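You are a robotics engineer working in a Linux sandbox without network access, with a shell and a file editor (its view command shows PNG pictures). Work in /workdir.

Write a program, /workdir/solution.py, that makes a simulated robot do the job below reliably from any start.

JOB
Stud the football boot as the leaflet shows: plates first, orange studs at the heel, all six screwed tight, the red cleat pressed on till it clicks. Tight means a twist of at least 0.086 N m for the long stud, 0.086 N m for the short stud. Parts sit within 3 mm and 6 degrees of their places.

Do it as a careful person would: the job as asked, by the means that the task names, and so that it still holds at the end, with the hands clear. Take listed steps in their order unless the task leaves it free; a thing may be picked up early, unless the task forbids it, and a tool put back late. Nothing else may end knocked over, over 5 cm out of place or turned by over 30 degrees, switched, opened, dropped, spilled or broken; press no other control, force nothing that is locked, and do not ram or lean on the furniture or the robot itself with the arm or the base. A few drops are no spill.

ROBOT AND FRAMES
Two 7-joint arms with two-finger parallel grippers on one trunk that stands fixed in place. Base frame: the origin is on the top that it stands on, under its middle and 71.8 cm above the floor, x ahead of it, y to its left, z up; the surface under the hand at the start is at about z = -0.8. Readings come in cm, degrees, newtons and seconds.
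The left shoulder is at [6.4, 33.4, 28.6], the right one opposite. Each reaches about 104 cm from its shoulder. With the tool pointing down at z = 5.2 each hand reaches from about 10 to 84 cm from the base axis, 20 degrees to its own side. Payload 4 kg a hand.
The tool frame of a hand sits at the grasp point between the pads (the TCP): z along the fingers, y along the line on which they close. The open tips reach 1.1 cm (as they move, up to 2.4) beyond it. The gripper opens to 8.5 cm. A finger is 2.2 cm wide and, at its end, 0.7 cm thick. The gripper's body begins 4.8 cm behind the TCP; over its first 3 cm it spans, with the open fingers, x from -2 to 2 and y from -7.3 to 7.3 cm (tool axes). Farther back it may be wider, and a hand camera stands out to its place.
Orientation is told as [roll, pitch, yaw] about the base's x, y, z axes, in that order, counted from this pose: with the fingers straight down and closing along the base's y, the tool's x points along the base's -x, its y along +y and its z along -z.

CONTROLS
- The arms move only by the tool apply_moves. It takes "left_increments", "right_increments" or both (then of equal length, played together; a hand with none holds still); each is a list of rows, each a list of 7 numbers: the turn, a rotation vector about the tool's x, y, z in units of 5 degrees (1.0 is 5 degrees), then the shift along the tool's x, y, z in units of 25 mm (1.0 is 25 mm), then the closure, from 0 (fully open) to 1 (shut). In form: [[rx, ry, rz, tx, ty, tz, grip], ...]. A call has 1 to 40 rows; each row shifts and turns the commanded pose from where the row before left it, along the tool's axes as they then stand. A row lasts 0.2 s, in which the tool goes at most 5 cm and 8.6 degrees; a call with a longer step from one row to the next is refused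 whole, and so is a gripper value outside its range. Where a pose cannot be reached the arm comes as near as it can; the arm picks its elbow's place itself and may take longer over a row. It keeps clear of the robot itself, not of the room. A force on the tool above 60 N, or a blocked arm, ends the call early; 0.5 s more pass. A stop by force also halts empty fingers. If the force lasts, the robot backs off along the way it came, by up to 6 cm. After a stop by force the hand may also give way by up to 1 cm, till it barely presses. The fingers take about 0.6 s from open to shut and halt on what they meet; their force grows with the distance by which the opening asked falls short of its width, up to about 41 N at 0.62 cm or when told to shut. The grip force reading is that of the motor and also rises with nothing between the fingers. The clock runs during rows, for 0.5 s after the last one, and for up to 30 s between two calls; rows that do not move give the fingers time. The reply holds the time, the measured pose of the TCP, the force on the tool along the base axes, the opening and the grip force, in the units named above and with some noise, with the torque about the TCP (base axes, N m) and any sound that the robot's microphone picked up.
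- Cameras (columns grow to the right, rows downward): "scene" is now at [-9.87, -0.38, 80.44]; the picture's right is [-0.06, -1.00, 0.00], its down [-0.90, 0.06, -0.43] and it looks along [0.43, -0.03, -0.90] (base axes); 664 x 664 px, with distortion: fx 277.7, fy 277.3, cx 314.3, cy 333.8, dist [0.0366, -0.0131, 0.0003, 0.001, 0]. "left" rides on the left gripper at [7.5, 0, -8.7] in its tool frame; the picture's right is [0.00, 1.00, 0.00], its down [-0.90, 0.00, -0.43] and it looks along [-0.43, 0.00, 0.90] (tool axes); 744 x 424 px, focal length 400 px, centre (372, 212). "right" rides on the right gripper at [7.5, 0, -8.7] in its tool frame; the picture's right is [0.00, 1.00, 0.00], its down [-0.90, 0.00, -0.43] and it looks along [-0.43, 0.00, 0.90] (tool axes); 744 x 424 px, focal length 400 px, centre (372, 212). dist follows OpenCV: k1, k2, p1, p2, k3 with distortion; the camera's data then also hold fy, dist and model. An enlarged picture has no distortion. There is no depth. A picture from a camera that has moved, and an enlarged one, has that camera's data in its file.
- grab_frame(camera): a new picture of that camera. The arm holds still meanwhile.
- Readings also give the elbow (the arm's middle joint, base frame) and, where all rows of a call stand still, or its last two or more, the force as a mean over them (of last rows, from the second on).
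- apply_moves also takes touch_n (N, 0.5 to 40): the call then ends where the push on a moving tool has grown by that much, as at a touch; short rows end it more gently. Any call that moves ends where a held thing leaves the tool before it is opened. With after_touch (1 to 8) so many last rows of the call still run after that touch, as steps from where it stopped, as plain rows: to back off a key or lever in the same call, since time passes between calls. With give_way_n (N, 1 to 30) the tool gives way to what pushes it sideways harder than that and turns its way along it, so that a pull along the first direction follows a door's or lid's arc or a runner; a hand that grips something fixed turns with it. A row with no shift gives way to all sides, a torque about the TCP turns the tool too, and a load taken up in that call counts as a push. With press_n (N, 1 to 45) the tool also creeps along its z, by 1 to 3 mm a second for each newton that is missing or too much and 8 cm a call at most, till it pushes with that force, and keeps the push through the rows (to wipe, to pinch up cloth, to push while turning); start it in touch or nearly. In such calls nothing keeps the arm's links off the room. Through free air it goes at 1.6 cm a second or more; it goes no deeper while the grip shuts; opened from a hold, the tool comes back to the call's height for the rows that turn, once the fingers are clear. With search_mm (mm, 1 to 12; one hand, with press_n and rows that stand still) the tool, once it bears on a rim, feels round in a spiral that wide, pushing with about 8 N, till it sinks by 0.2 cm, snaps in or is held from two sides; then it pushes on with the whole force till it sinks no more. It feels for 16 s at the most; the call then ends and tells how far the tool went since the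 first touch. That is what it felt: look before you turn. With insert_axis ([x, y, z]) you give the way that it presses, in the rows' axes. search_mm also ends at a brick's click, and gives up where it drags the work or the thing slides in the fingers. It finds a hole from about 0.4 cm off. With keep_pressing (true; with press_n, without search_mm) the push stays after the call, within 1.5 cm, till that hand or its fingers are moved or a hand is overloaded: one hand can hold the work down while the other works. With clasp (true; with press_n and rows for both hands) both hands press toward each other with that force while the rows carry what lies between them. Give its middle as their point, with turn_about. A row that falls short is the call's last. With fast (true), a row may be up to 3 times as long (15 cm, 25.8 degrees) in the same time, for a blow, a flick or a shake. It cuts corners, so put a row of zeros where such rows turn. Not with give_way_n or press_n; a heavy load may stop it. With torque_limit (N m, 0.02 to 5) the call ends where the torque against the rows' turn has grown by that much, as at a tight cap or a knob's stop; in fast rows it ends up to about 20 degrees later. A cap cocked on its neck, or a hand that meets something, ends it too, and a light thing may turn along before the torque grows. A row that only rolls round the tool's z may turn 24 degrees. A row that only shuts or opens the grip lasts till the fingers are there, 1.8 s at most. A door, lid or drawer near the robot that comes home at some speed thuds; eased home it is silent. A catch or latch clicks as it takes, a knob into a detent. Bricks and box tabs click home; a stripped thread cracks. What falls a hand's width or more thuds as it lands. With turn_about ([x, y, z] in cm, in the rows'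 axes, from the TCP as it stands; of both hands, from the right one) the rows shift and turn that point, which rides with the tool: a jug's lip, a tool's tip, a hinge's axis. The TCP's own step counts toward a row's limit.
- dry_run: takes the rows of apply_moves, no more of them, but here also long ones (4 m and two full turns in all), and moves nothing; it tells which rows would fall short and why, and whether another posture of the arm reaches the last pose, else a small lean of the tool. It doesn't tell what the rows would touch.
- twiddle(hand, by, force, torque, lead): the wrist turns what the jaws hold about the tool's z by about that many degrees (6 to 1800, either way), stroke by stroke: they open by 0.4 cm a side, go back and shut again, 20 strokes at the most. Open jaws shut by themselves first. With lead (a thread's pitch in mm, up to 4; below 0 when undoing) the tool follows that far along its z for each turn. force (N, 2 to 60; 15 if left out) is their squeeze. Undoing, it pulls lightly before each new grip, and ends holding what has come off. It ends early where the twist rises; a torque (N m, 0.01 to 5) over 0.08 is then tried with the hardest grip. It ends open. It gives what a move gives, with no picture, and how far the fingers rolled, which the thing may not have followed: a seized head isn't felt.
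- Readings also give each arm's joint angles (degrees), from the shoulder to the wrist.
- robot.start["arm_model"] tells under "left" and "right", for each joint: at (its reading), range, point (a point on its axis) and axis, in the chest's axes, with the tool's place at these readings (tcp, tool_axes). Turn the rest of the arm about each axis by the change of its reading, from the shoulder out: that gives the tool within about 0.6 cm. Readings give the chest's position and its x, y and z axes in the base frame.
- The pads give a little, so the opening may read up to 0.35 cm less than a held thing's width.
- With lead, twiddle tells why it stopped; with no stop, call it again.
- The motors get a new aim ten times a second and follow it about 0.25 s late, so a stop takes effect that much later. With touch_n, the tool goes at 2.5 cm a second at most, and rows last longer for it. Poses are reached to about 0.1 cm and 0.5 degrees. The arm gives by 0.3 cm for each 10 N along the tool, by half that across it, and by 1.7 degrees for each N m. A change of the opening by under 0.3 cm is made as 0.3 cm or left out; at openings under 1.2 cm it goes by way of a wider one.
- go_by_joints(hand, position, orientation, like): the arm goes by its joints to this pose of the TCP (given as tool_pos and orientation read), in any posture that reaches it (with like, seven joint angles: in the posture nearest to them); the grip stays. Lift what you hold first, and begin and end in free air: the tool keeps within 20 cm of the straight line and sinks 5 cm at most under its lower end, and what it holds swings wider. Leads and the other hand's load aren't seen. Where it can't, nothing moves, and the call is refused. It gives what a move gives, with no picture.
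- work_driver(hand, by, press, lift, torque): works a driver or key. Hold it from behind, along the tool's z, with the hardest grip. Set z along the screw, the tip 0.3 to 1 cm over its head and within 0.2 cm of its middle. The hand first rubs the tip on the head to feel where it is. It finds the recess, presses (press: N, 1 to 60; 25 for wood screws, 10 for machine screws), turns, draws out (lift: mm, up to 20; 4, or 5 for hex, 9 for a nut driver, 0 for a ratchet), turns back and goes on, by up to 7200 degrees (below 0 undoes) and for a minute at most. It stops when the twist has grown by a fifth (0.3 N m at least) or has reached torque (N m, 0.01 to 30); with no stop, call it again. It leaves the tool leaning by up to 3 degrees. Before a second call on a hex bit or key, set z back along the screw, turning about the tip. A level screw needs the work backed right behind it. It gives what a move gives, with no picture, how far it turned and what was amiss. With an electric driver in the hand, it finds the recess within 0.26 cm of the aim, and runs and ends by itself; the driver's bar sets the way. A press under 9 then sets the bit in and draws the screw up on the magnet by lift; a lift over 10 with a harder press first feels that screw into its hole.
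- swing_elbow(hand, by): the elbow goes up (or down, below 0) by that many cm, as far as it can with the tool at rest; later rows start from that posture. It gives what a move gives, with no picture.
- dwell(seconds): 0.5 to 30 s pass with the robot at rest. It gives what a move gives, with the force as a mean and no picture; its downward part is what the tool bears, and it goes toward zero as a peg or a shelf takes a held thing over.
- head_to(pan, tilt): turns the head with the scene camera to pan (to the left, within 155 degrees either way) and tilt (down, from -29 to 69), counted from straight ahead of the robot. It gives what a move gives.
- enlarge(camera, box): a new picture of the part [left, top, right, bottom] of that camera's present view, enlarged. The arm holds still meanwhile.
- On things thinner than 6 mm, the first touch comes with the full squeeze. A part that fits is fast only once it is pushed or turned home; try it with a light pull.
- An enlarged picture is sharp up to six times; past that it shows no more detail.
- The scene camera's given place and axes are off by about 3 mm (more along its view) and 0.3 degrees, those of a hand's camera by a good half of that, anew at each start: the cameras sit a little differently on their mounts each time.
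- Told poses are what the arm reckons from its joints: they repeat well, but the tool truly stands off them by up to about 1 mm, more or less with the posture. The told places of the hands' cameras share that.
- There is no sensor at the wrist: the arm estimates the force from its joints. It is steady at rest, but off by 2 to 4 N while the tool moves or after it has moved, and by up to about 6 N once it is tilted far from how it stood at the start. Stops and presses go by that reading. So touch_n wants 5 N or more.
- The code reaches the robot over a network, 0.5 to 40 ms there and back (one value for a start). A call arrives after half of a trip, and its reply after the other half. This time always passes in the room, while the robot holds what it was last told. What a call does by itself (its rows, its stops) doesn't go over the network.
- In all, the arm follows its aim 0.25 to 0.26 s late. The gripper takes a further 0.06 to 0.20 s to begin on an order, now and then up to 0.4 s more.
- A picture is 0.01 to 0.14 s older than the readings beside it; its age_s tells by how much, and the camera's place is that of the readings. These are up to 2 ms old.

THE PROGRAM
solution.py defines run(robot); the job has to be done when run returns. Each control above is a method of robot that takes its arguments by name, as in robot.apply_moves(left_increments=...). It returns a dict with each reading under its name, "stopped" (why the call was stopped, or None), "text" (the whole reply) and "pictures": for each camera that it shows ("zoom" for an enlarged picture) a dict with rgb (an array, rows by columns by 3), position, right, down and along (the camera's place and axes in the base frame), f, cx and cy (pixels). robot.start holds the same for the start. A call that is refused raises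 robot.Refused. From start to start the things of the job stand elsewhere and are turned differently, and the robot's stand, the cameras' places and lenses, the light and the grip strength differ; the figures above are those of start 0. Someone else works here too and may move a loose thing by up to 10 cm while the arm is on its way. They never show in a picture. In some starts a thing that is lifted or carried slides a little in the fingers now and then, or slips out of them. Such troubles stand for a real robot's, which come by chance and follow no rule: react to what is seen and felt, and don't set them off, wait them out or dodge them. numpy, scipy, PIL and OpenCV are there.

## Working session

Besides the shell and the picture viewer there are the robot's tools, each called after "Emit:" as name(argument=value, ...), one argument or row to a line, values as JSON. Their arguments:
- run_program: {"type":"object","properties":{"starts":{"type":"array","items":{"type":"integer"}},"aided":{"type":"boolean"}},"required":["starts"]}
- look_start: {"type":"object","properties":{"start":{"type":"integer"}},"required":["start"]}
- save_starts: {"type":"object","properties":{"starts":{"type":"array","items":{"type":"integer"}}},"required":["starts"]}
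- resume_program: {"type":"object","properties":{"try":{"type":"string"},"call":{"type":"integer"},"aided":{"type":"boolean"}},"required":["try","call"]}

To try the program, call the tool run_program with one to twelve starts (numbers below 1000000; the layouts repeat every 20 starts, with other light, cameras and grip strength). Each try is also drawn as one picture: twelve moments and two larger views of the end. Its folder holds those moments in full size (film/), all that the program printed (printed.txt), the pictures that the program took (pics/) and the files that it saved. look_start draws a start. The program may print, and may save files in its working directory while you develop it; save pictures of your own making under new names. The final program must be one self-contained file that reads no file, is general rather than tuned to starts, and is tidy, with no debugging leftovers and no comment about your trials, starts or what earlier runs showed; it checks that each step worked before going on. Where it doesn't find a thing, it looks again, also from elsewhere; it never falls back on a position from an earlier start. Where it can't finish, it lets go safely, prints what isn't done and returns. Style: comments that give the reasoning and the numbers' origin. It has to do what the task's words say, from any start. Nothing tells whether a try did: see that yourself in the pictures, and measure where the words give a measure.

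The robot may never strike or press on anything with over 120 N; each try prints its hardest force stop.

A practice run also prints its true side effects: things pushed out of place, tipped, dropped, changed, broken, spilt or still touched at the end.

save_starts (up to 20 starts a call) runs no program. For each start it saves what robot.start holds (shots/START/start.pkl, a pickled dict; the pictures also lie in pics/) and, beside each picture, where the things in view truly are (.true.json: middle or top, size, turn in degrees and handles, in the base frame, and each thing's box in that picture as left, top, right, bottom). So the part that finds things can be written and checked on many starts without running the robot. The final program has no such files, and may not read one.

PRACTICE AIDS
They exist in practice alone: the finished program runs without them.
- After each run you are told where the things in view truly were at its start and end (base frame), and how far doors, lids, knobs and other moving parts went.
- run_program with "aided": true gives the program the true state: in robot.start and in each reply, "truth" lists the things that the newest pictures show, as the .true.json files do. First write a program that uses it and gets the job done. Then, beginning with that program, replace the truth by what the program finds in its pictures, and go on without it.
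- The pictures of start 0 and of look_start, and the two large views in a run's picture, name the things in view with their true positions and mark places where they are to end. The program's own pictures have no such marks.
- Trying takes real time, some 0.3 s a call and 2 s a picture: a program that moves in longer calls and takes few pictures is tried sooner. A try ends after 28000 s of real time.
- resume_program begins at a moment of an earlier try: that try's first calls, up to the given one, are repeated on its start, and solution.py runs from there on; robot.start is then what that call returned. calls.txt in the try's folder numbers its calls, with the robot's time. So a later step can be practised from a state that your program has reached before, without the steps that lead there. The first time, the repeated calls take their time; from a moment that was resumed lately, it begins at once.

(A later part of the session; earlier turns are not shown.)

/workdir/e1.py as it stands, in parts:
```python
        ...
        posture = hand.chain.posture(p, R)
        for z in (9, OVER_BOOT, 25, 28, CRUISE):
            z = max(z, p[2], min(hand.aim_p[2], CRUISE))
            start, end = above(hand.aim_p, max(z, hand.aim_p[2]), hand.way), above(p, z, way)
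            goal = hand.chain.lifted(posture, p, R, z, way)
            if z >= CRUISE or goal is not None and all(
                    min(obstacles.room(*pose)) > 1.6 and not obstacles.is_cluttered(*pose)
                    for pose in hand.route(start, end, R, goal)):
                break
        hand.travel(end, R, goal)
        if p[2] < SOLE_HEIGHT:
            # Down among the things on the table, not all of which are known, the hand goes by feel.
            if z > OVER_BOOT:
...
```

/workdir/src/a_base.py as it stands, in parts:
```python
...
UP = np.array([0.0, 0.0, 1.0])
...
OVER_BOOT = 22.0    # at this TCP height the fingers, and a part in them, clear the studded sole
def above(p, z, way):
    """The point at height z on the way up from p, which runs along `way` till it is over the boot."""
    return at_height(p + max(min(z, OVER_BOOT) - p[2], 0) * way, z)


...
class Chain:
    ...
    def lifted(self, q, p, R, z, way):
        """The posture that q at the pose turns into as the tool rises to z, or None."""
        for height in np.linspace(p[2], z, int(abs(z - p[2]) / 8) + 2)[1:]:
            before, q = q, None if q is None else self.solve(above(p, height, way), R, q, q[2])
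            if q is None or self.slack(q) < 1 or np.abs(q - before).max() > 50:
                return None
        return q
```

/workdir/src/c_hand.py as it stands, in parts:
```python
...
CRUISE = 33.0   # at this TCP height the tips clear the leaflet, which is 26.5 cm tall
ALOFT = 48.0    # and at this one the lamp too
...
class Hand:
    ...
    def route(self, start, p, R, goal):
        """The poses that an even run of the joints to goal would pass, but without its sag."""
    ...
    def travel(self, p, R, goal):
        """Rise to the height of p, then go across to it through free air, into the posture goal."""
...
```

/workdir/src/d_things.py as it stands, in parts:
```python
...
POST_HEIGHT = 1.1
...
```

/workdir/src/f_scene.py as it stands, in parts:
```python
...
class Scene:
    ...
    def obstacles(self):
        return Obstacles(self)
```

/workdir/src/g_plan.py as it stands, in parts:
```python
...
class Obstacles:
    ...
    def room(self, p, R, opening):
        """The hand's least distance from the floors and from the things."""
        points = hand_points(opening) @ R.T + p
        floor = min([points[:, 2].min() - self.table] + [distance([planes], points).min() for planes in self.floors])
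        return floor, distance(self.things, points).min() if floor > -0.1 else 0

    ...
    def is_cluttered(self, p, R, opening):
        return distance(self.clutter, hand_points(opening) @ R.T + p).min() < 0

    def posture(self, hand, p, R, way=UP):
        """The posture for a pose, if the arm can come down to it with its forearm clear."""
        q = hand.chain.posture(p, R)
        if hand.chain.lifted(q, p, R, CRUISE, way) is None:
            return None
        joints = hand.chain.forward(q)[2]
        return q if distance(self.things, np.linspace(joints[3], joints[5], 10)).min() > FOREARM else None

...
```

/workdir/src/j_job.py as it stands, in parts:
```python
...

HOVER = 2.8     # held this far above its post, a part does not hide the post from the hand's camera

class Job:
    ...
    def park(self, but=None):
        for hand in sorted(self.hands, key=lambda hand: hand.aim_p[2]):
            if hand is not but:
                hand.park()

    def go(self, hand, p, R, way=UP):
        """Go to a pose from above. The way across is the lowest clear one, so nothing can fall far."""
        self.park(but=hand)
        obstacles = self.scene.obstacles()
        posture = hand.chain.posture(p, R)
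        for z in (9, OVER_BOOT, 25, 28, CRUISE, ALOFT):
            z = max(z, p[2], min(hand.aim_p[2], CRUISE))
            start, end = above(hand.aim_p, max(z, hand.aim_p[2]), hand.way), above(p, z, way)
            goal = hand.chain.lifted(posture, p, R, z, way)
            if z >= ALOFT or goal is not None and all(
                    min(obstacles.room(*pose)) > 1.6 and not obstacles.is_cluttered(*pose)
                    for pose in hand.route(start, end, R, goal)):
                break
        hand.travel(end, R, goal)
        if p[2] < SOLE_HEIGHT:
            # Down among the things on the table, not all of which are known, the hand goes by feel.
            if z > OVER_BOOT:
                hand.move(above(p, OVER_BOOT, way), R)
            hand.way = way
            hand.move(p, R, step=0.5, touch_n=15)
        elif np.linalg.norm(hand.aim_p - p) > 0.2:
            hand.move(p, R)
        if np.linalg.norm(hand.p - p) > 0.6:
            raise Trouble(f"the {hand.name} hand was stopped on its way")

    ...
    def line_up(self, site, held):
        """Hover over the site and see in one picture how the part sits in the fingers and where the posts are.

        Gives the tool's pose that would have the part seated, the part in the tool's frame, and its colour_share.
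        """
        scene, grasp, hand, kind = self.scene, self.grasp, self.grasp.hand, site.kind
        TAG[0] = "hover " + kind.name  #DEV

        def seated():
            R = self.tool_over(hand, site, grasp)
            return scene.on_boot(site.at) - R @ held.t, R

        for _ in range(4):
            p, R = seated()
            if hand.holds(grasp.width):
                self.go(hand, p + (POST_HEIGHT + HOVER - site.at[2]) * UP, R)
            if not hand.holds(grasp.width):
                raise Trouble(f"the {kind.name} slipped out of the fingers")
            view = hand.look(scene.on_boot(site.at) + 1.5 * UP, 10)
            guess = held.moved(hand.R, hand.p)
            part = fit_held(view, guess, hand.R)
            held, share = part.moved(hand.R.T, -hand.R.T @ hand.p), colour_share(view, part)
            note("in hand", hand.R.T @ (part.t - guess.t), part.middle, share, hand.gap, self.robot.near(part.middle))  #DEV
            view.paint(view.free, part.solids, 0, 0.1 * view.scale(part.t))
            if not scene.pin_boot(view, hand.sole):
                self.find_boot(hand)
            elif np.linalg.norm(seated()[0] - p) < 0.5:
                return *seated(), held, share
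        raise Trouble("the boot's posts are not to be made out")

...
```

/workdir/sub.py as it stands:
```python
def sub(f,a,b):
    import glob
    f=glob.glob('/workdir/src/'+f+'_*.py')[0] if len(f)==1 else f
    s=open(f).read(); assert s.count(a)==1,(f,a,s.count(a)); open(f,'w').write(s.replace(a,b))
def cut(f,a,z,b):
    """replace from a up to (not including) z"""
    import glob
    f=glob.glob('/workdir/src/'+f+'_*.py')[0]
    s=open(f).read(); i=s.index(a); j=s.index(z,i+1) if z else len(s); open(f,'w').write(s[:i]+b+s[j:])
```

```bash
cd /workdir && cat src/b_fit.py src/h_spanner.py
```

```text
# ---------------------------------------------------------------- shapes

def planes_of(solid):
    return np.unique(ConvexHull(solid).equations.round(4), axis=0)


def distance(solids, points):
    """How far at least each point is from the solids, given by their planes; below 0 inside."""
    return np.min([(planes[:, :3] @ np.transpose(points) + planes[:, 3:]).max(0) for planes in solids], axis=0)


class Shape:
    """A thing made of convex solids, with the edges that a camera sees on it.

    holes lists (middle, radius, outward z sign) of round holes in its flat faces. Their rims
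    count threefold: they are what has to meet the posts, and tell top from bottom.
    """

    def __init__(self, solids, holes=(), spacing=0.12):
        self.solids = [np.asarray(s, float) for s in solids]
        self.corners = np.vstack(self.solids)
        self.planes, rows = [planes_of(solid) for solid in self.solids], []
        for solid in self.solids:
            hull = ConvexHull(solid)
            for i, (triangle, others) in enumerate(zip(hull.simplices, hull.neighbors)):
                for k, j in enumerate(others):
                    n, m = hull.equations[i, :3], hull.equations[j, :3]
                    if j > i and n @ m < 0.9999:
                        a, b = solid[np.delete(triangle, k)]
                        length = np.linalg.norm(b - a)
                        count = int(length / spacing) + 1
                        rows += [[*(a + (b - a) * (s + 0.5) / count), *unit(b - a), *n, *m,
                                  length / count] for s in range(count)]
        for middle, radius, sign in holes:
            rows += [[*(middle + radius * level(a)), *level(a + 90), *(sign * UP), 0, 0, 0,
                      3 * radius * np.radians(15)] for a in range(0, 360, 15)]
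        rows = np.array(rows)
        # Where two solids meet flush, the seam between them does not show.
        at, n, m = rows[:, 0:3], 0.03 * rows[:, 6:9], 0.03 * rows[:, 9:12]
        one, other, both = (distance(self.planes, at + probe) < -0.005 for probe in (n - m, m - n, n + m))
        rows = rows[~((one | other) & ~both & m.any(1))]
        self.points, self.tangents = rows[:, 0:3], rows[:, 3:6]
        self.sides, self.lengths = (rows[:, 6:9], rows[:, 9:12]), rows[:, 12]
        self.sharp = (self.sides[0] * self.sides[1]).sum(1) < np.cos(np.radians(30))

    def hides(self, points, eye):
        """Which of the points lie inside or behind the shape, seen from the eye."""
        hidden = np.zeros(len(points), bool)
        for planes in self.planes:
            height = points @ planes[:, :3].T + planes[:, 3] + 0.015
            rate = (eye - points) @ planes[:, :3].T + 1e-12
            enters = np.where(rate < 0, -height / rate, 0).max(1).clip(0)
            leaves = np.where(rate > 0, -height / rate, 1).min(1)
            hidden |= enters < leaves
        return hidden

    def edges(self, eye):
        """Indices of the outline and crease points seen from the eye."""
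        first, second = (((eye - self.points) * n).sum(1) > 0 for n in self.sides)
        seen = np.flatnonzero((first != second) | (self.sharp & first))
        return seen[~self.hides(self.points[seen], eye)]


def box(x, y, z):
    return np.array(list(itertools.product(x, y, z)), float)


def surface_points(solid, spacing):
    """The corners of a solid, and points about spacing apart on its faces."""
    points = []
    for triangle in solid[ConvexHull(solid).simplices]:
        n = int(2 * np.linalg.norm(triangle - np.roll(triangle, 1, 0), axis=1).max() / spacing) + 1
        points += [np.array([i, j, n - i - j]) @ triangle / n for i in range(n + 1) for j in range(n + 1 - i)]
    points = np.array(points)
    return np.vstack([solid, points[np.unique(points // spacing, axis=0, return_index=True)[1]]])


def lathe(profile, sides=24):
    """Corners of a turned solid from its (radius, height) pairs."""
    return np.array([r * level(a * 360 / sides) + h * UP for r, h in profile for a in range(sides)])


# ---------------------------------------------------------------- pictures

class View:
    """A picture with its camera.

    mount corrects the told pose (cm and degrees in the camera's axes); white is the colour
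    in which this camera shows a white thing.
    """

    def __init__(self, picture, mount=np.zeros(6), white=np.ones(3)):
        self.rgb, self.white = np.ascontiguousarray(picture["rgb"]), white
        self.f = picture["f"]
        self.centre = np.array([picture["cx"], picture["cy"]]) - 0.5
        u, _, vt = np.linalg.svd(np.c_[picture["right"], picture["down"], picture["along"]])
        self.told = u @ vt, np.array(picture["position"], float)
        self.R, self.eye = self.corrected(mount)
        self.smooth = cv2.GaussianBlur(self.rgb.astype(np.float32), (0, 0), 0.9)
        self.free = np.ones(self.rgb.shape[:2], np.uint8)

    def corrected(self, mount):
        R, eye = self.told
        return R @ turn_by(mount[3:]), eye + R @ mount[:3]

    def pixels(self, local):
        return self.f * local[..., :2] / np.maximum(local[..., 2:], 0.1) + self.centre

    def project(self, points):
        return self.pixels((np.asarray(points) - self.eye) @ self.R)

    def ray(self, pixel):
        flat = (np.asarray(pixel, float) - self.centre) / self.f
        return unit(flat @ self.R[:, :2].T + self.R[:, 2])

    def on_level(self, pixel, z):
        ray = self.ray(pixel)
        return self.eye + ray * (z - self.eye[2]) / ray[..., 2:]

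    def scale(self, point):
        """Pixels per cm at that point."""
        return self.f / max((point - self.eye) @ self.R[:, 2], 0.1)

    def sample(self, image, pixels):
        # OpenCV takes maps of at most 32767 rows, so the pixels are laid out 256 to a row.
        count = pixels.size // 2
        rows = np.resize(pixels.astype(np.float32), (count // 256 + 1, 256, 2))
        out = cv2.remap(image, rows, None, cv2.INTER_LINEAR, borderMode=cv2.BORDER_REPLICATE)
        return out.reshape(-1, *image.shape[2:])[:count].reshape(pixels.shape[:-1] + image.shape[2:])

    def shows(self, pixels, border=3):
        rows, columns = self.free.shape
        inside = ((pixels > border) & (pixels < [columns - border, rows - border])).all(-1)
        return inside & (self.sample(self.free, pixels) > 0)

    def paint(self, image, solids, value=1, rim=0):
        """Fill the solids' outlines, widened by rim pixels."""
        for solid in solids:
            outline = cv2.convexHull(np.round(self.project(solid) * 8).astype(np.int32))
            cv2.fillConvexPoly(image, outline, value, shift=3)
            if rim >= 1:
                cv2.polylines(image, [outline], True, value, int(2 * rim), shift=3)
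        return image

    def coloured(self, colour):
        """Mask of the free pixels that pass colour(log red/green, log green/blue, grey level)."""
        red, green, blue = np.log(self.smooth * (self.white.mean() / self.white) + 8).transpose(2, 0, 1)
        return colour(red - green, green - blue, self.smooth.mean(2)) * self.free


def match_edges(view, shape, R, t, reach):
    """Look across each edge of the shape (posed in the camera's axes) for a step in colour.

    Gives the model points, the edges' normals, the pixels found, and for each point the
    length of edge that it stands for and how clear its step is (0 to 1).
    """
    seen = shape.edges(-R.T @ t)
    here = view.pixels(shape.points[seen] @ R.T + t)
    shown = view.shows(here)
    seen, here = seen[shown], here[shown]
    if len(seen) == 0:
        return None
    points, scale = shape.points[seen], view.f / t[2]
    along = (view.pixels((points + 0.01 * shape.tangents[seen]) @ R.T + t) - here) * 100 + 1e-9
    length = shape.lengths[seen] * np.linalg.norm(along, axis=1) / scale
    along = unit(along)
    normal = along[:, ::-1] * [1, -1]
    span = max(reach * scale, 2.0)
    offsets = np.arange(-round(span * 2) - 2, round(span * 2) + 3) / 2
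    line = here[:, None] + normal[:, None] * offsets[:, None]
    colours = sum(view.sample(view.smooth, line + along[:, None] * s) for s in (-1.2, 0, 1.2)) / 3
    # Dividing by the root of the brightness lets edges in shade count like lit ones.
    step = np.linalg.norm(colours[:, 2:] - colours[:, :-2], axis=2)
    step *= np.sqrt(120 / (colours[:, 1:-1].mean(2) + 20))
    before, middle, after = step[:, :-2], step[:, 1:-1], step[:, 2:]
    peaks = (middle >= before) & (middle > after)
    worth = peaks * np.sqrt(middle) * np.exp(-0.7 * (offsets[2:-2] / span) ** 2)
    pick = np.arange(len(seen)), worth.argmax(1)
    a, b, c = before[pick], middle[pick], after[pick]
    shift = offsets[2:-2][pick[1]] + np.clip(0.25 * (a - c) / (a - 2 * b + c - 1e-6), -0.5, 0.5)
    clear = np.clip((b - 2.0) / 6.0, 0, 1) * peaks[pick]
    return points, normal, here + normal * shift[:, None], length, clear


FIXED = 1e-4    # the spread of a number that a fit is to leave alone


def fit_edges(sights, x0, spread, reaches):
    """Adjust the numbers x till the shapes' edges lie on the pictures' edges.

    sights lists (view, shape, locate), where locate(x, view) gives the shape's axes and
    origin in that camera's axes. spread tells how far each number may be off x0, reaches
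    how far (cm) to look for an edge in each round. Gives x and, for each sight, the share
    of its edges that the picture bears out (nan if none are in the picture).
    """
    x0, spread = np.array(x0, float), np.array(spread, float)
    x = x0.copy()
    for reach in reaches:
        found = [match_edges(view, shape, *locate(x, view), reach) for view, shape, locate in sights]
        used = [(sight, match) for sight, match in zip(sights, found) if match is not None]
        if not used:
            return x, np.full(len(sights), np.nan)

        def misses(x):
            out = []
            for (view, _, locate), (points, normal, pixels, _, _) in used:
                R, t = locate(x, view)
                local = points @ R.T + t
                out.append(((view.pixels(local) - pixels) * normal).sum(1) * local[:, 2] / view.f)
            return out

        # An edge is found to 0.3 mm or a pixel, anew on each stretch three times that long.
        errors = [max(0.03, locate(x, view)[1][2] / view.f) for (view, _, locate), _ in used]
        trust = np.concatenate([match[3] * match[4] / (3 * error ** 3)
                                for (_, match), error in zip(used, errors)])
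        miss = np.concatenate(misses(x))
        J = np.array([(np.concatenate(misses(x + d)) - miss) * 100 for d in np.diag(spread) / 100]).T
        step = np.zeros(len(x))
        for _ in range(5):
            weight = trust / (1 + ((miss + J @ step) / (reach / 3)) ** 2)
            step = -np.linalg.solve(J.T @ (J * weight[:, None]) + np.eye(len(x)),
                                    J.T @ (weight * miss) + (x - x0) / spread)
        x = x + step * spread
    left = iter(misses(x))
    shares = [np.nan if match is None else
              np.average(match[4] * (np.abs(next(left)) < 0.6 * reaches[-1]), weights=match[3] + 1e-9)
              for match in found]
    return x, np.array(shares)


def upright(x, view):
    """For fit_edges: a thing that stands at x[:3], turned to the heading x[3]."""
    return view.R.T @ turn(UP, x[3]), view.R.T @ (x[:3] - view.eye)


def grid(near, span, step):
    """Level places around a point, span cm either way (or span[0] along x, span[1] along y)."""
    x, y = (np.arange(-half, half + step / 2, step) for half in np.broadcast_to(span, 2))
    return near[:3] + np.stack(np.meshgrid(x, y, [0]), -1).reshape(-1, 3)


def search_edges(view, shape, places, headings, step):
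    """Try an upright shape at all the places, which lie step cm apart, and at each heading.

    Gives the place and heading where most of its edges have a parallel edge in the picture.
    """
    near = places.mean(0)
    gx, gy = (cv2.Sobel(view.smooth, cv2.CV_32F, *order, scale=1 / 8) for order in ((1, 0), (0, 1)))
    field = np.dstack([(gx * gx - gy * gy).sum(2), (2 * gx * gy).sum(2), (gx * gx + gy * gy).sum(2)])
    # A slope of 2.5 grey levels a pixel stands out from grain; steeper ones count no more.
    field = field[..., :2] / (field[..., 2:] + 3 * 2.5 ** 2) * view.free[..., None]
    field = cv2.GaussianBlur(field, (0, 0), 0.6 * step * view.scale(near))
    field[[0, -1]] = field[:, [0, -1]] = 0
    local = ((places - view.eye) @ view.R).astype(np.float32)
    best, best_worth = None, -np.inf
    for heading in headings:
        R, t = upright(np.r_[near, heading], view)
        seen = shape.edges(-R.T @ t)
        shown = view.shows(view.pixels(shape.points[seen] @ R.T + t))
        if shown.any() and np.ptp(places, axis=0).max() < 5:
            seen = seen[shown]
        run = np.cumsum(shape.lengths[seen])
        seen = seen[np.searchsorted(run, np.linspace(0, run[-1], 90, endpoint=False))]
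        points = shape.points[seen] @ R.T
        along = view.pixels(points + t + 0.01 * shape.tangents[seen] @ R.T) - view.pixels(points + t)
        twice = 2 * np.arctan2(along[:, 1], along[:, 0])
        found = view.sample(field, view.pixels(local[:, None] + points.astype(np.float32)))
        worth = -found.reshape(len(places), -1) @ np.c_[np.cos(twice), np.sin(twice)].ravel()
        if worth.max() > best_worth:
            best, best_worth = np.r_[places[worth.argmax()], heading], worth.max()
    return best


def locate_upright(view, shape, places, headings, step):
    """Search as above, then fit. Gives place and heading, and the share of edges borne out."""
    x = search_edges(view, shape, places, headings, step)
    x, shares = fit_edges([(view, shape, upright)], x, [1, 1, FIXED, 4], np.array([1.5, 1, 0.7, 0.6]) * step)
    return x, np.nan_to_num(shares[0])


def meeting_point(views, pixels):
    """The point nearest to the rays through one pixel of each view."""
    across = [np.eye(3) - np.outer(ray, ray) for ray in map(View.ray, views, pixels)]
    return np.linalg.solve(sum(across), sum(a @ view.eye for a, view in zip(across, views)))


# ---------------------------------------------------------------- screwing

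class Spanner:
    """A hand at work on a stud that stands on its post.

    While the collar stands higher than the plate's rib, the wrist makes long strokes above the
    rib; after that, short ones beside it. The torque reading is too coarse to tell 0.086 N m,
    so the jaws serve as a slipping clutch. Squeezing with 19 N they are forced apart by the
    collar's corners at 0.15 N m, with 41 N at 0.37; so at 26 N that takes about 0.2 N m, well
    over what is asked and well under what the thread bears. It shows in their opening, unless
    the boot, which stands loose, walks under that twist instead.
    """

    LOOSE = 2.35        # the collar measures 1.8 cm over its corners
    SQUEEZE = 26.0
    FORCED = 0.065      # the opening reads in steps of up to 0.05 cm; from flats to corners it grows by 0.14
    WALKED = 0.3        # the arm gives this far to 20 N, more than it takes to slide the boot
    ASIDE = 0.3         # beside the rib, the pads' middle stays this far outside the post

    def __init__(self, hand, scene, site):
        self.hand, self.site = hand, site
        _, self.width, (_, self.collar) = site.kind.grips[0]
        self.post = scene.on_boot(site.at)
        outward = self.post - scene.on_boot(site.at * [1, 0, 1])
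        self.beside = hand.easy_yaw(self.post, heading_of(outward))
        self.outward = np.sign(level(self.beside) @ outward)
        self.middle = self.yaw = hand.easy_yaw(self.post)
        self.tips, self.aside, self.shut = 3.0, 0.0, self.width - 0.45
        # How far the open fingers can swing before a pad's corner comes within 0.2 cm of the rib.
        corner = np.array([1.1 - self.ASIDE, self.LOOSE / 2 + 0.7])
        share = (site.plate.half - 0.4 - 0.2) / np.linalg.norm(corner)
        self.swing = 67.5 if share > 1 else np.degrees(np.arcsin(share) - np.arctan2(*corner))

    def pose(self, yaw, tips):
        return self.post + self.aside * self.outward * level(yaw) + (tips + TIP) * UP, down(yaw)

    def roll(self, by, lead=0.0):
        """Turn about the post; rows that do not shift may turn faster."""
        count = int(abs(by) / (7.9 if self.aside else 11.3)) + 1
        poses = [(*self.pose(self.yaw + angle, self.tips + lead * angle / 360), self.hand.opening)
                 for angle in by * np.r_[np.arange(1, count + 1) / count, 1]]
        self.yaw, self.tips = self.yaw + by, self.tips + lead * by / 360
        if self.hand.play(poses):
            raise Trouble(f"turning the {self.site.name} was stopped")

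    def shift(self, tips, aside):
        self.tips, self.aside = tips, aside
        self.hand.move(*self.pose(self.yaw, tips), step=0.4)

    def set_jaws(self, opening):
        self.hand.move(*self.pose(self.yaw, self.tips), opening=opening)

    def take_hold(self):
        """Go back with open jaws and grip anew. Gives the degrees that this stroke may turn."""
        hand, to_go = self.hand, self.site.to_go
        over_rib = RIB_HEIGHT - PLATE_THICKNESS + 0.06 + min(to_go, 0.05)
        # With less than 0.28 cm of the collar between them, the tips slip off.
        if to_go + self.collar - over_rib > 0.28:
            self.shift(over_rib, 0.0)
            middle, swing = self.middle, 135
        else:
            if not self.aside:
                self.roll(self.beside - self.yaw)
            self.shift(to_go + 0.2, self.ASIDE)
            middle, swing = self.beside, self.swing
        self.roll(middle + swing - self.yaw)
        hand.trim()
        self.set_jaws(self.shut)
        if not hand.holds(self.width):
            raise Trouble(f"the {self.site.name} is not between the fingers")
        return 2 * swing

    def is_forced(self, gaps, forced):
        return gaps[-1] - min(gaps) > forced and gaps[-1] > self.width

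    def drift(self):
        """How far the stud holds the hand off its aim."""
        return at_height(self.hand.p - self.hand.aim_p, 0)

    def stroke(self, forced):
        """One stroke, which ends early if the opening grows by `forced` or the boot begins to walk.

        Gives the openings read, and whether the boot walked.
        """
        hand, site = self.hand, self.site
        span = self.take_hold()
        # From two thirds of a turn before the seat on, read the opening every 11 degrees.
        near = forced < self.FORCED or (site.to_go / PITCH - 2 / 3) * 360 < span
        steps, gaps, walked = round(span / 11.3) if near else 1, [hand.gap], False
        while len(gaps) <= steps and not self.is_forced(gaps, forced) and not walked:
            site.turned += span / steps
            self.roll(-span / steps, PITCH * (site.to_go > 0))
            gaps.append(hand.gap)
            walked = np.linalg.norm(self.drift()) > self.WALKED
        note("stroke", round(site.turned), gaps, hand.squeeze, hand.p - self.pose(self.yaw, self.tips)[0], hand.force, hand.robot.near(self.post + UP))  #DEV
        if np.linalg.norm(self.drift()) > self.WALKED / 2:
            self.post = self.post + 0.7 * self.drift()
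        # The squeeze grows by 41 N over 0.62 cm.
        self.shut -= 0.5 * (self.SQUEEZE - hand.squeeze) * 0.62 / 41
        self.set_jaws(self.LOOSE)
        return gaps, walked

    def tighten(self):
        site, whole = self.site, 360 * THREAD / PITCH
        forced, walks = self.FORCED, 0
        try:
            while site.turned < 1.6 * whole:
                gaps, walked = self.stroke(forced)
                # The seat comes within 100 degrees of the thread's length.
                walks += walked and site.turned > whole - 100
                if self.is_forced(gaps, forced) or walked and walks > 1 and site.turned > whole + 100:
                    return
                # Jaws that slid from the corners onto the flats begin the next stroke already a little parted.
                forced = self.FORCED / 2 if np.ptp(gaps) > self.FORCED else self.FORCED
            raise Trouble(f"the {site.name} turns without getting tight")
        finally:
            self.hand.set_jaws(self.LOOSE)
            self.hand.rise(3)
```

```bash
cd /workdir && cat src/e_parts.py; cat dev.py; cat t46.py; cat t51.py; cat sub.py
```

```text
# ---------------------------------------------------------------- finding parts in pictures

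class Part:
    """A part of some kind with its axes R and its origin t."""

    def __init__(self, kind, R, t):
        self.kind, self.R, self.t = kind, R, t
        self.middle = t + R[:, 2] * kind.height / 2
        self.tilt = float(np.degrees(np.arccos(np.clip(R[2, 2], -1, 1))))
        self.solids = placed(kind.shape.solids, R, t)
        self.bottom = min(solid[:, 2].min() for solid in self.solids)

    def moved(self, R, t):
        return Part(self.kind, R @ self.R, R @ self.t + t)

    def turned(self, rotation):
        """The part turned about its middle by a rotation in its own axes."""
        R = self.R @ rotation
        return Part(self.kind, R, self.middle - R[:, 2] * self.kind.height / 2)

    def flipped(self, height):
        """The part turned over so that what is under that height keeps its place."""
        return self.turned(FINGERS_DOWN).shifted(self.R[:, 2] * (height - self.kind.height))

    def shifted(self, by):
        return Part(self.kind, self.R, self.t + by)

    def lying_at(self, spot):
        """The part shifted so that it touches the level of the spot, with its middle over it."""
        return self.shifted(spot - at_height(self.middle, self.bottom))

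    def as_lump(self):
        foot = at_height(self.middle, self.bottom)
        return Part(Lump(self.kind, [solid - foot for solid in self.solids]), np.eye(3), foot)

    def mask(self, view):
        """Where the view should show the part's colour."""
        mask = np.zeros_like(view.free)
        if not isinstance(self.kind, Stud):
            return view.paint(mask, self.solids) & view.free
        view.paint(mask, self.solids[:1])
        if (view.eye - self.middle) @ self.R[:, 2] > 0:
            view.paint(mask, self.solids[1:], 0)
        return mask & view.free


def centroid(mask):
    moments = cv2.moments(mask, True)
    return np.array([moments["m10"], moments["m01"]]) / max(moments["m00"], 1)


def overlap(a, b):
    return cv2.countNonZero(a & b) / max(cv2.countNonZero(a | b), 1)


def patches(view, kind, z):
    """Masks of the patches of the kind's colour that, lying at height z, are about its size.

    The clearest comes first. A standing stud shows only a thin ring of colour, which may fall
    into pieces, so a patch is a disc with much more of the colour than the ring around it.
    """
    mask = view.coloured(kind.colour)
    radius = 1.3 * kind.radius * view.scale(view.on_level(np.array(mask.shape[::-1]) / 2, z))
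    away = np.hypot(*np.mgrid[-int(2 * radius):int(2 * radius) + 1, -int(2 * radius):int(2 * radius) + 1]) / radius
    kernel = np.where(away < 1, 1 - 0.3 * away ** 2, -1.0 * (away < 2)) / (np.pi * radius ** 2)
    worth = cv2.filter2D(mask.astype(np.float32), -1, kernel, borderType=cv2.BORDER_CONSTANT)
    while worth.max() > 0.03:
        peak = cv2.minMaxLoc(worth)[3]
        cv2.circle(worth, peak, int(1.5 * radius), 0, -1)
        yield mask & cv2.circle(np.zeros_like(mask), peak, int(radius), 1, -1)


def fit_part(views, guess, spread, reaches, axes=np.eye(3)):
    """Fit a part to the views. spread: three shifts along axes, three turns about its own axes.

    Gives the part and the least share of its edges that a view bears out.
    """
    def pose(x):
        R = guess.R @ turn_by([x[3], x[4], 0]) @ turn_by(x[5] * UP)
        return R, guess.middle + axes @ x[:3] - R[:, 2] * guess.kind.height / 2

    def locate(x, view):
        R, t = pose(x)
        return view.R.T @ R, view.R.T @ (t - view.eye)

    # A hexagon repeats after 60 degrees, so one of two starts is within 15 degrees of it.
    fits = [fit_edges([(view, guess.kind.shape, locate) for view in views], [0] * 5 + [spin], spread, reaches)
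            for spin in ((0, 30) if isinstance(guess.kind, Stud) else (0,))]
    x, shares = max(fits, key=lambda fit: np.nan_to_num(fit[1]).sum())
    return Part(guess.kind, *pose(x)), np.nan_to_num(shares).min()


def fit_held(view, guess, tool):
    """Fit a part that is held between the fingers.

    One picture tells the direction to the part well but its distance poorly. So the part is taken
    to be at the height at which it was gripped, unless that puts it over 1.6 mm aside;
    then it has slid down in the fingers, or been pushed up.
    """
    axes = turn(UP, heading_of(tool[:, 0]))

    def fitted(slide):
        shifts = [0.02, 0.03, 0.2] if slide else [0.08, 0.03, 0.01]
        spread = shifts + [FIXED, FIXED, 20 if isinstance(guess.kind, Stud) else FIXED]
        part, share = fit_part([view], guess.shifted(slide * UP), spread, [0.2, 0.12, 0.07, 0.07], axes)
        aside = (part.t - guess.t) @ axes[:, 0]
        worth = share + 0.5 * overlap(part.mask(view), seen) - 0.15 * ((slide != 0) + (aside / 0.16) ** 2)
        # Along the pads, the guess and the picture are each good to half a millimetre.
        return part.shifted(-np.clip(aside / 2, -0.05, 0.05) * axes[:, 0]), worth

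    seen = view.coloured(guess.kind.colour) & view.paint(np.zeros_like(view.free), guess.solids, 1, view.scale(guess.t))
    return max(map(fitted, (0, 0.3, -0.3, -0.6, -0.9)), key=lambda fit: fit[1])[0]


def colour_share(view, part):
    """How much of what should have the part's colour does have it."""
    mask = part.mask(view)
    return cv2.countNonZero(mask & view.coloured(part.kind.colour)) / max(cv2.countNonZero(mask), 1)


def stray_edges(view, part):
    """Length (cm) of the clear edges on the part's coloured faces that its shape does not explain."""
    R, t = view.R.T @ part.R, view.R.T @ (part.t - view.eye)
    scale, shape = view.scale(part.t), part.kind.shape
    rest = part.mask(view)
    for pixel in view.pixels(shape.points[shape.edges(-R.T @ t)] @ R.T + t):
        cv2.circle(rest, np.round(pixel).astype(int).tolist(), int(0.16 * scale), 0, -1)
    return cv2.countNonZero(cv2.Canny(view.smooth.astype(np.uint8), 35, 70) & rest) / scale


def plate_places(view, kind, places, least=0.5):
    """Those of the places around which at least that share of the view has the plate's colour."""
    size = int(1.8 * view.scale(places.mean(0)))
    share = cv2.blur(view.coloured(kind.colour).astype(np.float32), (size, size))
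    pixels = view.project(places)
    return places[view.shows(pixels) & (view.sample(share, pixels) > least)]


@functools.lru_cache(maxsize=None)
def plate_lies(kind):
    """The plate flat, leaning on something either way, on its edge and upside down: (axes, shape) of each."""
    lies = [turn_by(angles) for angles in ([0, 0, 0], [20, 0, 0], [0, 35, 0], [0, 90, 0], [180, 0, 0])]
    return [(R, Shape([(solid - kind.height / 2 * UP) @ R.T for solid in kind.shape.solids])) for R in lies]


def measure_plate(views, kind, near):
    """The plate near that point as two views show it, however it lies, or None."""
    places = [plate_places(view, kind, grid(near, 3.6, 0.2), 0.2) for view in views]
    if min(map(len, places)) == 0:
        return None

    def fitted(lie):
        R, shape = lie
        found = [search_edges(view, shape, spots, range(-180, 180, 5), 0.2) for view, spots in zip(views, places)]
        middle = meeting_point(views, [view.project(x[:3]) for view, x in zip(views, found)])
        flat = Part(kind, np.eye(3), middle - kind.height / 2 * UP)
        return [fit_part(views, flat.turned(turn(UP, x[3]) @ R), [1, 1, 1, 12, 12, 12], [0.5, 0.4, 0.3, 0.2, 0.1, 0.07])
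                for x in found]

    def worth(fit):
        part, share = fit
        return share + np.mean([colour_share(view, part) - 0.03 * stray_edges(view, part) for view in views])

    # Turned over, a plate keeps its outline but for the rib: try the best two that way as well.
    fits = sorted((fit for lie in plate_lies(kind) for fit in fitted(lie)), key=worth)
    fits += [fit_part(views, part.flipped(PLATE_THICKNESS), [0.3, 0.3, 0.3, 5, 5, 5], [0.3, 0.2, 0.1, 0.07])
             for part, _ in fits[-2:]]
    note(sorted([(round(worth((p, s)), 2), round(p.tilt)) for p, s in fits])[::-1][:7])  #DEV
    return finish(views, max(fits, key=worth)[0])


def measure_round(views, kind, near):
    """The stud or cleat near that point as two views show it, however it lies, or None."""
    masks = [min(patches(view, kind, near[2]), default=None,
                 key=lambda mask: np.linalg.norm(centroid(mask) - view.project(near))) for view in views]
    if any(mask is None for mask in masks):
        return None
    seen = [centroid(mask) for mask in masks]
    standing = Part(kind, np.eye(3), meeting_point(views, seen) - UP * kind.height / 2)
    guesses = []
    for tilt in range(0, 181, 15):
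        for heading in np.linspace(0, 360, int(20 * np.sin(np.radians(tilt))) + 1, endpoint=False):
            part = standing.turned(turn(level(heading), tilt))
            pixels = [view.project(part.middle) + at - centroid(part.mask(view)) for view, at in zip(views, seen)]
            guesses.append(part.shifted(meeting_point(views, pixels) - part.middle))

    def match(part):
        return np.mean([overlap(part.mask(view), mask) for view, mask in zip(views, masks)])

    # The outlines alone leave some poses in doubt: fit standing, upside down and the best others.
    chosen = [guesses[0], guesses[-1]]
    for part in sorted(guesses, key=match, reverse=True):
        if len(chosen) < 7 and all(part.R[:, 2] @ other.R[:, 2] < 0.9 for other in chosen):
            chosen.append(part)

    def fitted(part):
        return fit_part(views, part, [0.5, 0.5, 0.5, 15, 15, 30], [0.25, 0.2, 0.15, 0.1, 0.07])

    def worth(fit):
        part, share = fit
        return share + match(part) - 0.05 * sum(stray_edges(view, part) for view in views) + 0.1 * (part.tilt < 8)

    # Turned over about its collar, a part keeps most of its outline: try the best two that way as well.
    fits = sorted(map(fitted, chosen), key=worth)
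    fits += [fitted(part.flipped(kind.grips[0].band[1])) for part, _ in fits[-2:]]
    note(sorted([(round(worth((p, s)), 2), round(p.tilt)) for p, s in fits])[::-1][:4])  #DEV
    return finish(views, max(fits, key=worth)[0])


def finish(views, part):
    """Fit finely, taking a nearly upright part to stand flat. None if the views show something else."""
    lean = 5.0
    if part.tilt < 8:
        part, lean = part.turned(part.R.T @ turn(UP, heading_of(part.R[:, 0]))), FIXED
    part, share = fit_part(views, part, [0.3, 0.3, 0.3, lean, lean, 20], [0.15, 0.1, 0.07, 0.07])
    colour = min(colour_share(view, part) for view in views)
    note(part.kind.name, part.middle, part.tilt, share, colour)  #DEV
    # Other things of a like colour bear out up to a third of a part's edges; the part itself half or more.
    return part if share > 0.4 and colour > (0.55 if part.kind is BLACK else 0.2) else None
import pickle,glob,sys,time
for f in sorted(glob.glob('/workdir/src/[a-w]_*.py')): exec(compile(open(f).read(),f,'exec'))
np.set_printoptions(precision=3,suppress=True,linewidth=200)
def overlay(view,shape,R,t,size=220,half=None,cam=None):
    Rc,eye=cam or (view.R,view.eye)
    Rl,tl=Rc.T@R,Rc.T@(t-eye)
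    P=view.pixels(shape.points[shape.edges(-Rl.T@tl)]@Rl.T+tl)
    c=(P.min(0)+P.max(0))/2; h=half or (P.max(0)-P.min(0)).max()*0.7
    s=size/2/h
    M=np.array([[s,0,size/2-s*c[0]],[0,s,size/2-s*c[1]]])
    im=cv2.warpAffine(view.rgb,M,(size,size),flags=cv2.INTER_CUBIC)
    for p in P: cv2.circle(im,tuple(np.round(M@[*p,1]).astype(int).tolist()),0,(0,255,255),-1)
    return im
def sheet(ims,cols,name='pics/a.png'):
    ims=list(ims)+[ims[0]*0]*(-len(ims)%cols)
    cv2.imwrite(name,np.vstack([np.hstack(ims[i:i+cols]) for i in range(0,len(ims),cols)])[...,::-1])
def load(run):
    d=pickle.load(open(run+'/log.pkl','rb'))
    for l in d['log']:
        if l['pic']['rgb'] is None:
            f=glob.glob(run+'/pics/%03d_*.png'%l['n']); l['pic']['rgb']=cv2.imread(f[0])[...,::-1] if f else None
        elif l['pic']['rgb'].ndim<3: l['pic']['rgb']=cv2.imdecode(l['pic']['rgb'],1)
    return d['start'],d['log']
def note(*a): print(*[round(float(x),3) if isinstance(x,(float,np.floating)) else str(x).replace('np.float64','') for x in a])
TAG=['']
SH=[SOLE,LEAFLET,STUD_BOARD,PLATE_BOARD]
def state(run,n):
    SS=pickle.load(open(run+'/states.pkl','rb')); return pickle.loads(SS[max([k for k in SS if k<=n] or [min(SS)])])
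def mk(l,S=None):
    c=l['cam']
    if c=='scene': return View(l['pic'],S['scene']['mount'],S['scene']['white'])
    h=S and S['hands'][c=='left']
    view=View(l['pic'],h['mount'],h['white']) if S else View(l['pic']); r=l['read']
    p=np.array(r[c+'_tool_pos']); R=Rotation.from_euler('xyz',r[c+'_orientation'],True).as_matrix()@FINGERS_DOWN; gap=r[c+'_finger_gap']
    view.paint(view.free,placed(finger_solids(gap),R,p-1.3*(gap/8.5)**3*R[:,2]),0,0.1*view.scale(p)); view.tool=p,R; return view
def scene_of(S):
    sc=Scene(None); vars(sc).update(S['scene']); sc.places={SH[k]:v for k,v in S['places'].items()}
    for s,v in zip(sc.sites,S['sites']): vars(s).update(v)
    return sc
import re
KS={k.name[:5]:k for k in (GREEN,BLUE,BLACK,CLEAT,LONG,SHORT)}
class Dummy:
    Refused=KeyError
    def __init__(s,st): s.start=st
_L={}
def case(run,n):
    """scene, hands, part, views of the measurement that ended at call n"""
    run='runs/'+run
    if run not in _L: _L[run]=load(run)
    st,L=_L[run]; S=state(run,n); sc=scene_of(S)
    N=[l for l in open(run+'/notes.txt') if ' loose ' in l and int(l.split()[0])<=n][-1]
    sc.loose=[(KS[a[0]],np.array(a[1:])) for a in eval(N[N.index('['):])]
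    M=[l for l in L if l['n']<=n and l['tag'].startswith('measure')][-2:]; kind=KS[M[0]['tag'][8:13]]
    V=[mk(l,S) for l in M]; sc.views=[mk(l,S) for l in L if l['n']<=n and l['cam']=='scene'][-2:]
    at=meeting_point(V,[np.array(v.free.shape[::-1])/2 for v in V]); spot=([s for k,s in sc.loose if k is kind and np.linalg.norm(s-at)<1.5]+[at])[0]
    part=(measure_plate if isinstance(kind,Plate) else measure_round)(V,kind,spot)
    hands=[Hand(Dummy(st),h) for h in('right','left')]
    for h,v in zip(hands,S['hands']): vars(h).update(v)
    return sc,hands,part,V,spot
exec(open('dev.py').read())
NM={'green':'green stud','blue ':'blue stud','black':'black stud','red c':'centre','long ':'long','short':'short'}
OUT=[]
def note(*a): OUT.append(a)
def cases(k,pre='031'):
    N=open('runs/%s_start%d/notes.txt'%(pre,k)).read().split('\n'); seen=[]; last=None
    for line in N:
        m=re.match(r'(\d+) \S+ (\w+ (?:plate|stud|cleat)) \[(.*?)\] (\S+) (\S+) (\S+)',line)
        if m: last=int(m[1]),m[2],np.array(m[3].split(),float)
        if 'TROUBLE' in line and 'slipped' not in line and last and not any(s[1]==last[1] and np.linalg.norm(s[2]-last[2])<0.5 for s in seen): seen.append(last)
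    return seen
def one(k,n,pre='031'):
    run='%s_start%d'%(pre,k); sc,hands,part,V,spot=case(run,n)
    sc_=[o for o in OUT if len(o)==5][-1:]; 
    if not part: print(k,n,'none',[round(float(x),2) for s in sc_ for x in s[2:]],flush=True); return sc,hands,part,V,None
    T=[t for l in _L['runs/'+run][1] if n-8<=l['n']<=n for t in l['truth'] or [] if t['name'].startswith(NM[part.kind.name[:5]])]
    t=min(T,key=lambda t:np.linalg.norm(t['centre']-part.middle),default=None)
    raw=part; part=sc.grounded(part); OUT.clear(); sc.single_out(spot,part); shift=[o[1] for o in OUT]
    import os
    if os.environ.get('BARE'): sc.loose=[]
    J=Job(Dummy(_L['runs/'+run][0])); J.scene=sc; J.hands=hands; ob=sc.obstacles(); site=[s for s in sc.sites if s.kind is part.kind and not s.done][0]
    t0=time.time(); pl=Planner(sc,hands,functools.partial(J.liking,site,ob)); g=pl.plan(part) or pl.plan(part.as_lump())
    s='NONE'
    if not g: d=pl.best_drag(part); s=d and 'DRAG %s %s z%s %s sh%s'%(d[0].name,np.round(d[1]+d[2][:,2]*TIP-part.middle,1),np.round(d[2][:,2],1),'s'*(d[3] is not UP),np.round(d[4][:2]))
    if g: h=g.hold; s='%s%s g%d %d/%d>%d %s(%.1f)%s w%.0f'%('L'*isinstance(g.part.kind,Lump),g.hand.name[0],h.grip.spin,h.lean,h.set_lean,h.rest,'D'*h.direct,ob.way_in(g.p,g.R,g.opening)[1],'s'*(g.way is not UP),g.worth)
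    print(k,n,part.kind.name[:5],np.round((part.middle-sc.boot[:3])@turn(UP,sc.boot[3])+[0,0,14.93],1),'t%d/%s'%(part.tilt,t and t['tilt']),'err%.1f'%(np.linalg.norm(t['centre']-part.middle) if t else 99),'sh%.2f'%sc_[0][3],'bot%.1f'%(raw.bottom-sc.table),'d%.1f'%distance(ob.large,part.middle[None])[0],np.round(shift,1).ravel()[:2],s,'%ds'%(time.time()-t0),flush=True)
    return sc,hands,part,V,g
if __name__=='__main__':
    for k in map(int,sys.argv[1:]):
        for n,_,_ in cases(k): one(k,n)
exec(open('dev.py').read())
run='runs/032_start118'; st,L=load(run); ims=[]
for n in map(int,sys.argv[1:]):
    l=[l for l in L if l['n']==n][0]; S=state(run,60); sc=scene_of(S); v=mk(l,S)
    im=v.rgb.copy(); whole=Shape(SOLE.solids[:2]+sc.pins(),spacing=0.15)
    x,share=sc.sight_boot(v); print(sc.boot,x,share)
    for xx,c in((sc.boot,(0,255,0)),(x,(255,0,0))):
        R,t=upright(xx,v)
        for p in v.pixels(whole.points[whole.edges(-R.T@t)]@R.T+t): cv2.circle(im,np.round(p).astype(int).tolist(),1,c,-1)
    ims.append(cv2.resize(im,None,fx=.7,fy=.7,interpolation=cv2.INTER_AREA))
sheet(ims,2)
def sub(f,a,b):
    import glob
    f=glob.glob('/workdir/src/'+f+'_*.py')[0] if len(f)==1 else f
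    s=open(f).read(); assert s.count(a)==1,(f,a,s.count(a)); open(f,'w').write(s.replace(a,b))
def cut(f,a,z,b):
    """replace from a up to (not including) z"""
    import glob
    f=glob.glob('/workdir/src/'+f+'_*.py')[0]
    s=open(f).read(); i=s.index(a); j=s.index(z,i+1) if z else len(s); open(f,'w').write(s[:i]+b+s[j:])
```

```bash
cd /workdir && cp -r src old/src_032 && python - <<'E'
from sub import *
cut('j','        for z in (9, OVER_BOOT, 25, 28, CRUISE, ALOFT):','        hand.travel(end, R, goal)','''        for z in (9, OVER_BOOT, 25, 28, CRUISE):
            z = max(z, p[2], min(hand.aim_p[2], CRUISE))
            start, end = above(hand.aim_p, max(z, hand.aim_p[2]), hand.way), above(p, z, way)
            goal = hand.chain.lifted(posture, p, R, z, way)
            if goal is not None and obstacles.is_clear(hand.route(start, end, R, goal)):
                break
        else:
            # The way round by the parking place leads over everything.
            if not self.grasp:
                hand.park()
''')
sub('g','''    def posture(self, hand, p, R, way=UP):''','''    def is_clear(self, route):
        return all(min(self.room(*pose)) > 1.6 and not self.is_cluttered(*pose) for pose in route)

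    def posture(self, hand, p, R, way=UP):''')
sub('j','''self.go(hand, p + (POST_HEIGHT + HOVER - site.at[2]) * UP, R)''','''self.go(hand, p + (POST_HEIGHT - site.at[2]) * UP - HOVER * R[:, 2], R)''')
sub('j','''# held this far above its post, a part does not hide the post from the hand's camera''','''# drawn back this far along the fingers, a part does not hide its post from the hand's camera''')
E
grep -h " pin " runs/02[5-9]_*/notes.txt runs/03*_*/notes.txt | head -20; ls runs | tail -40 | tr '\n' ' '
```

```text
519 919s pin [ 24.44 1.54 14.21 267.02] [ 0.06 -0.01 -0. 0.06] [-0.05 0.01 0. -0.1 ] 0.83
243 418s pin [ 20.45 5.75 14.33 267.85] [ 0.08 -0.06 -0. -0.45] [-0.02 0. 0. 0.03] 0.78
285 490s pin [ 20.43 5.77 14.33 267.8 ] [ 0.05 -0.04 -0. -0.43] [-0.02 -0. 0. 0.03] 0.77
325 558s pin [ 20.43 5.8 14.33 267.79] [ 0.04 -0.02 -0. -0.44] [-0.02 0. 0. 0.02] 0.79
367 634s pin [ 20.42 5.78 14.33 267.8 ] [ 0.04 -0.03 -0. -0.44] [-0.02 -0. 0. 0.02] 0.79
436 754s pin [ 20.42 5.76 14.33 267.83] [ 0.05 -0.06 -0. -0.44] [-0.02 -0. 0. 0.04] 0.79
480 832s pin [ 20.42 5.78 14.33 267.85] [ 0.04 -0.03 -0. -0.46] [-0.02 0. 0. 0.03] 0.79
522 908s pin [ 20.42 5.79 14.33 267.82] [ 0.04 -0.02 -0. -0.45] [-0.02 0. 0. 0.02] 0.79
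563 979s pin [ 20.38 5.78 14.33 267.94] [ 0.02 -0.03 -0. -0.45] [-0.02 0.01 0. 0.01] 0.78
243 418s pin [ 20.42 5.8 14.33 267.81] [ 0.05 -0.01 -0. -0.5 ] [-0.02 -0. 0. 0.04] 0.78
257 434s pin [ 20.45 5.77 14.33 267.69] [ 0.04 -0.03 -0. -0.11] [-0.01 -0. 0. 0.01] 0.77
336 595s pin [ 20.41 5.85 14.33 267.79] [-0.04 0.08 -0. 0.09] [-0.04 -0.01 0. -0.05] 0.78
371 654s pin [ 20.42 5.84 14.33 267.95] [ 0.05 -0.05 -0. -0.26] [-0.06 0.02 -0. -0.08] 0.69
386 673s pin [ 20.42 5.86 14.33 267.85] [-0. 0.02 -0. -0.1 ] [-0.04 0.02 -0. -0.1 ] 0.75
490 876s pin [ 20.36 5.8 14.33 267.82] [-0.07 -0.06 -0. -0.03] [-0.04 0.02 -0. -0.1 ] 0.74
523 930s pin [ 20.39 5.78 14.33 267.87] [ 0.1 -0.05 -0. -0.23] [-0.02 0.01 0. -0.06] 0.66
538 948s pin [ 20.41 5.77 14.33 267.74] [ 0.02 -0.01 -0. -0.12] [-0.01 0.01 -0. -0.03] 0.76
732 1242s pin [ 20. 4.82 14.33 267.7 ] [-0.4 -0.94 -0. -0.04] [-0.02 0.03 0. -0.02] 0.79
22 51s pin [ 24.36 1.65 14.18 267.22] [-0.12 -0.04 0. 0.33] [-0.02 0.02 0. 0.01] 0.66
25 56s pin [ 24.52 1.34 14.18 267.02] [ 0.16 -0.3 0. -0.21] [ 0.01 0.02 0. -0.02] 0.66
023_start0 024_start0 025_start0 026_start3 027_start3 028_start0 028_start102 028_start104 028_start105 028_start106 028_start108 028_start111 028_start112 028_start118 028_start119 029_start119 030_start118 030_start201 030_start202 030_start205 030_start207 030_start211 030_start214 030_start219 031_start118 031_start201 031_start202 031_start205 031_start207 031_start211 031_start214 031_start219 032_start118 032_start201 032_start203 032_start205 032_start206 032_start209 032_start211 032_start219 
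```

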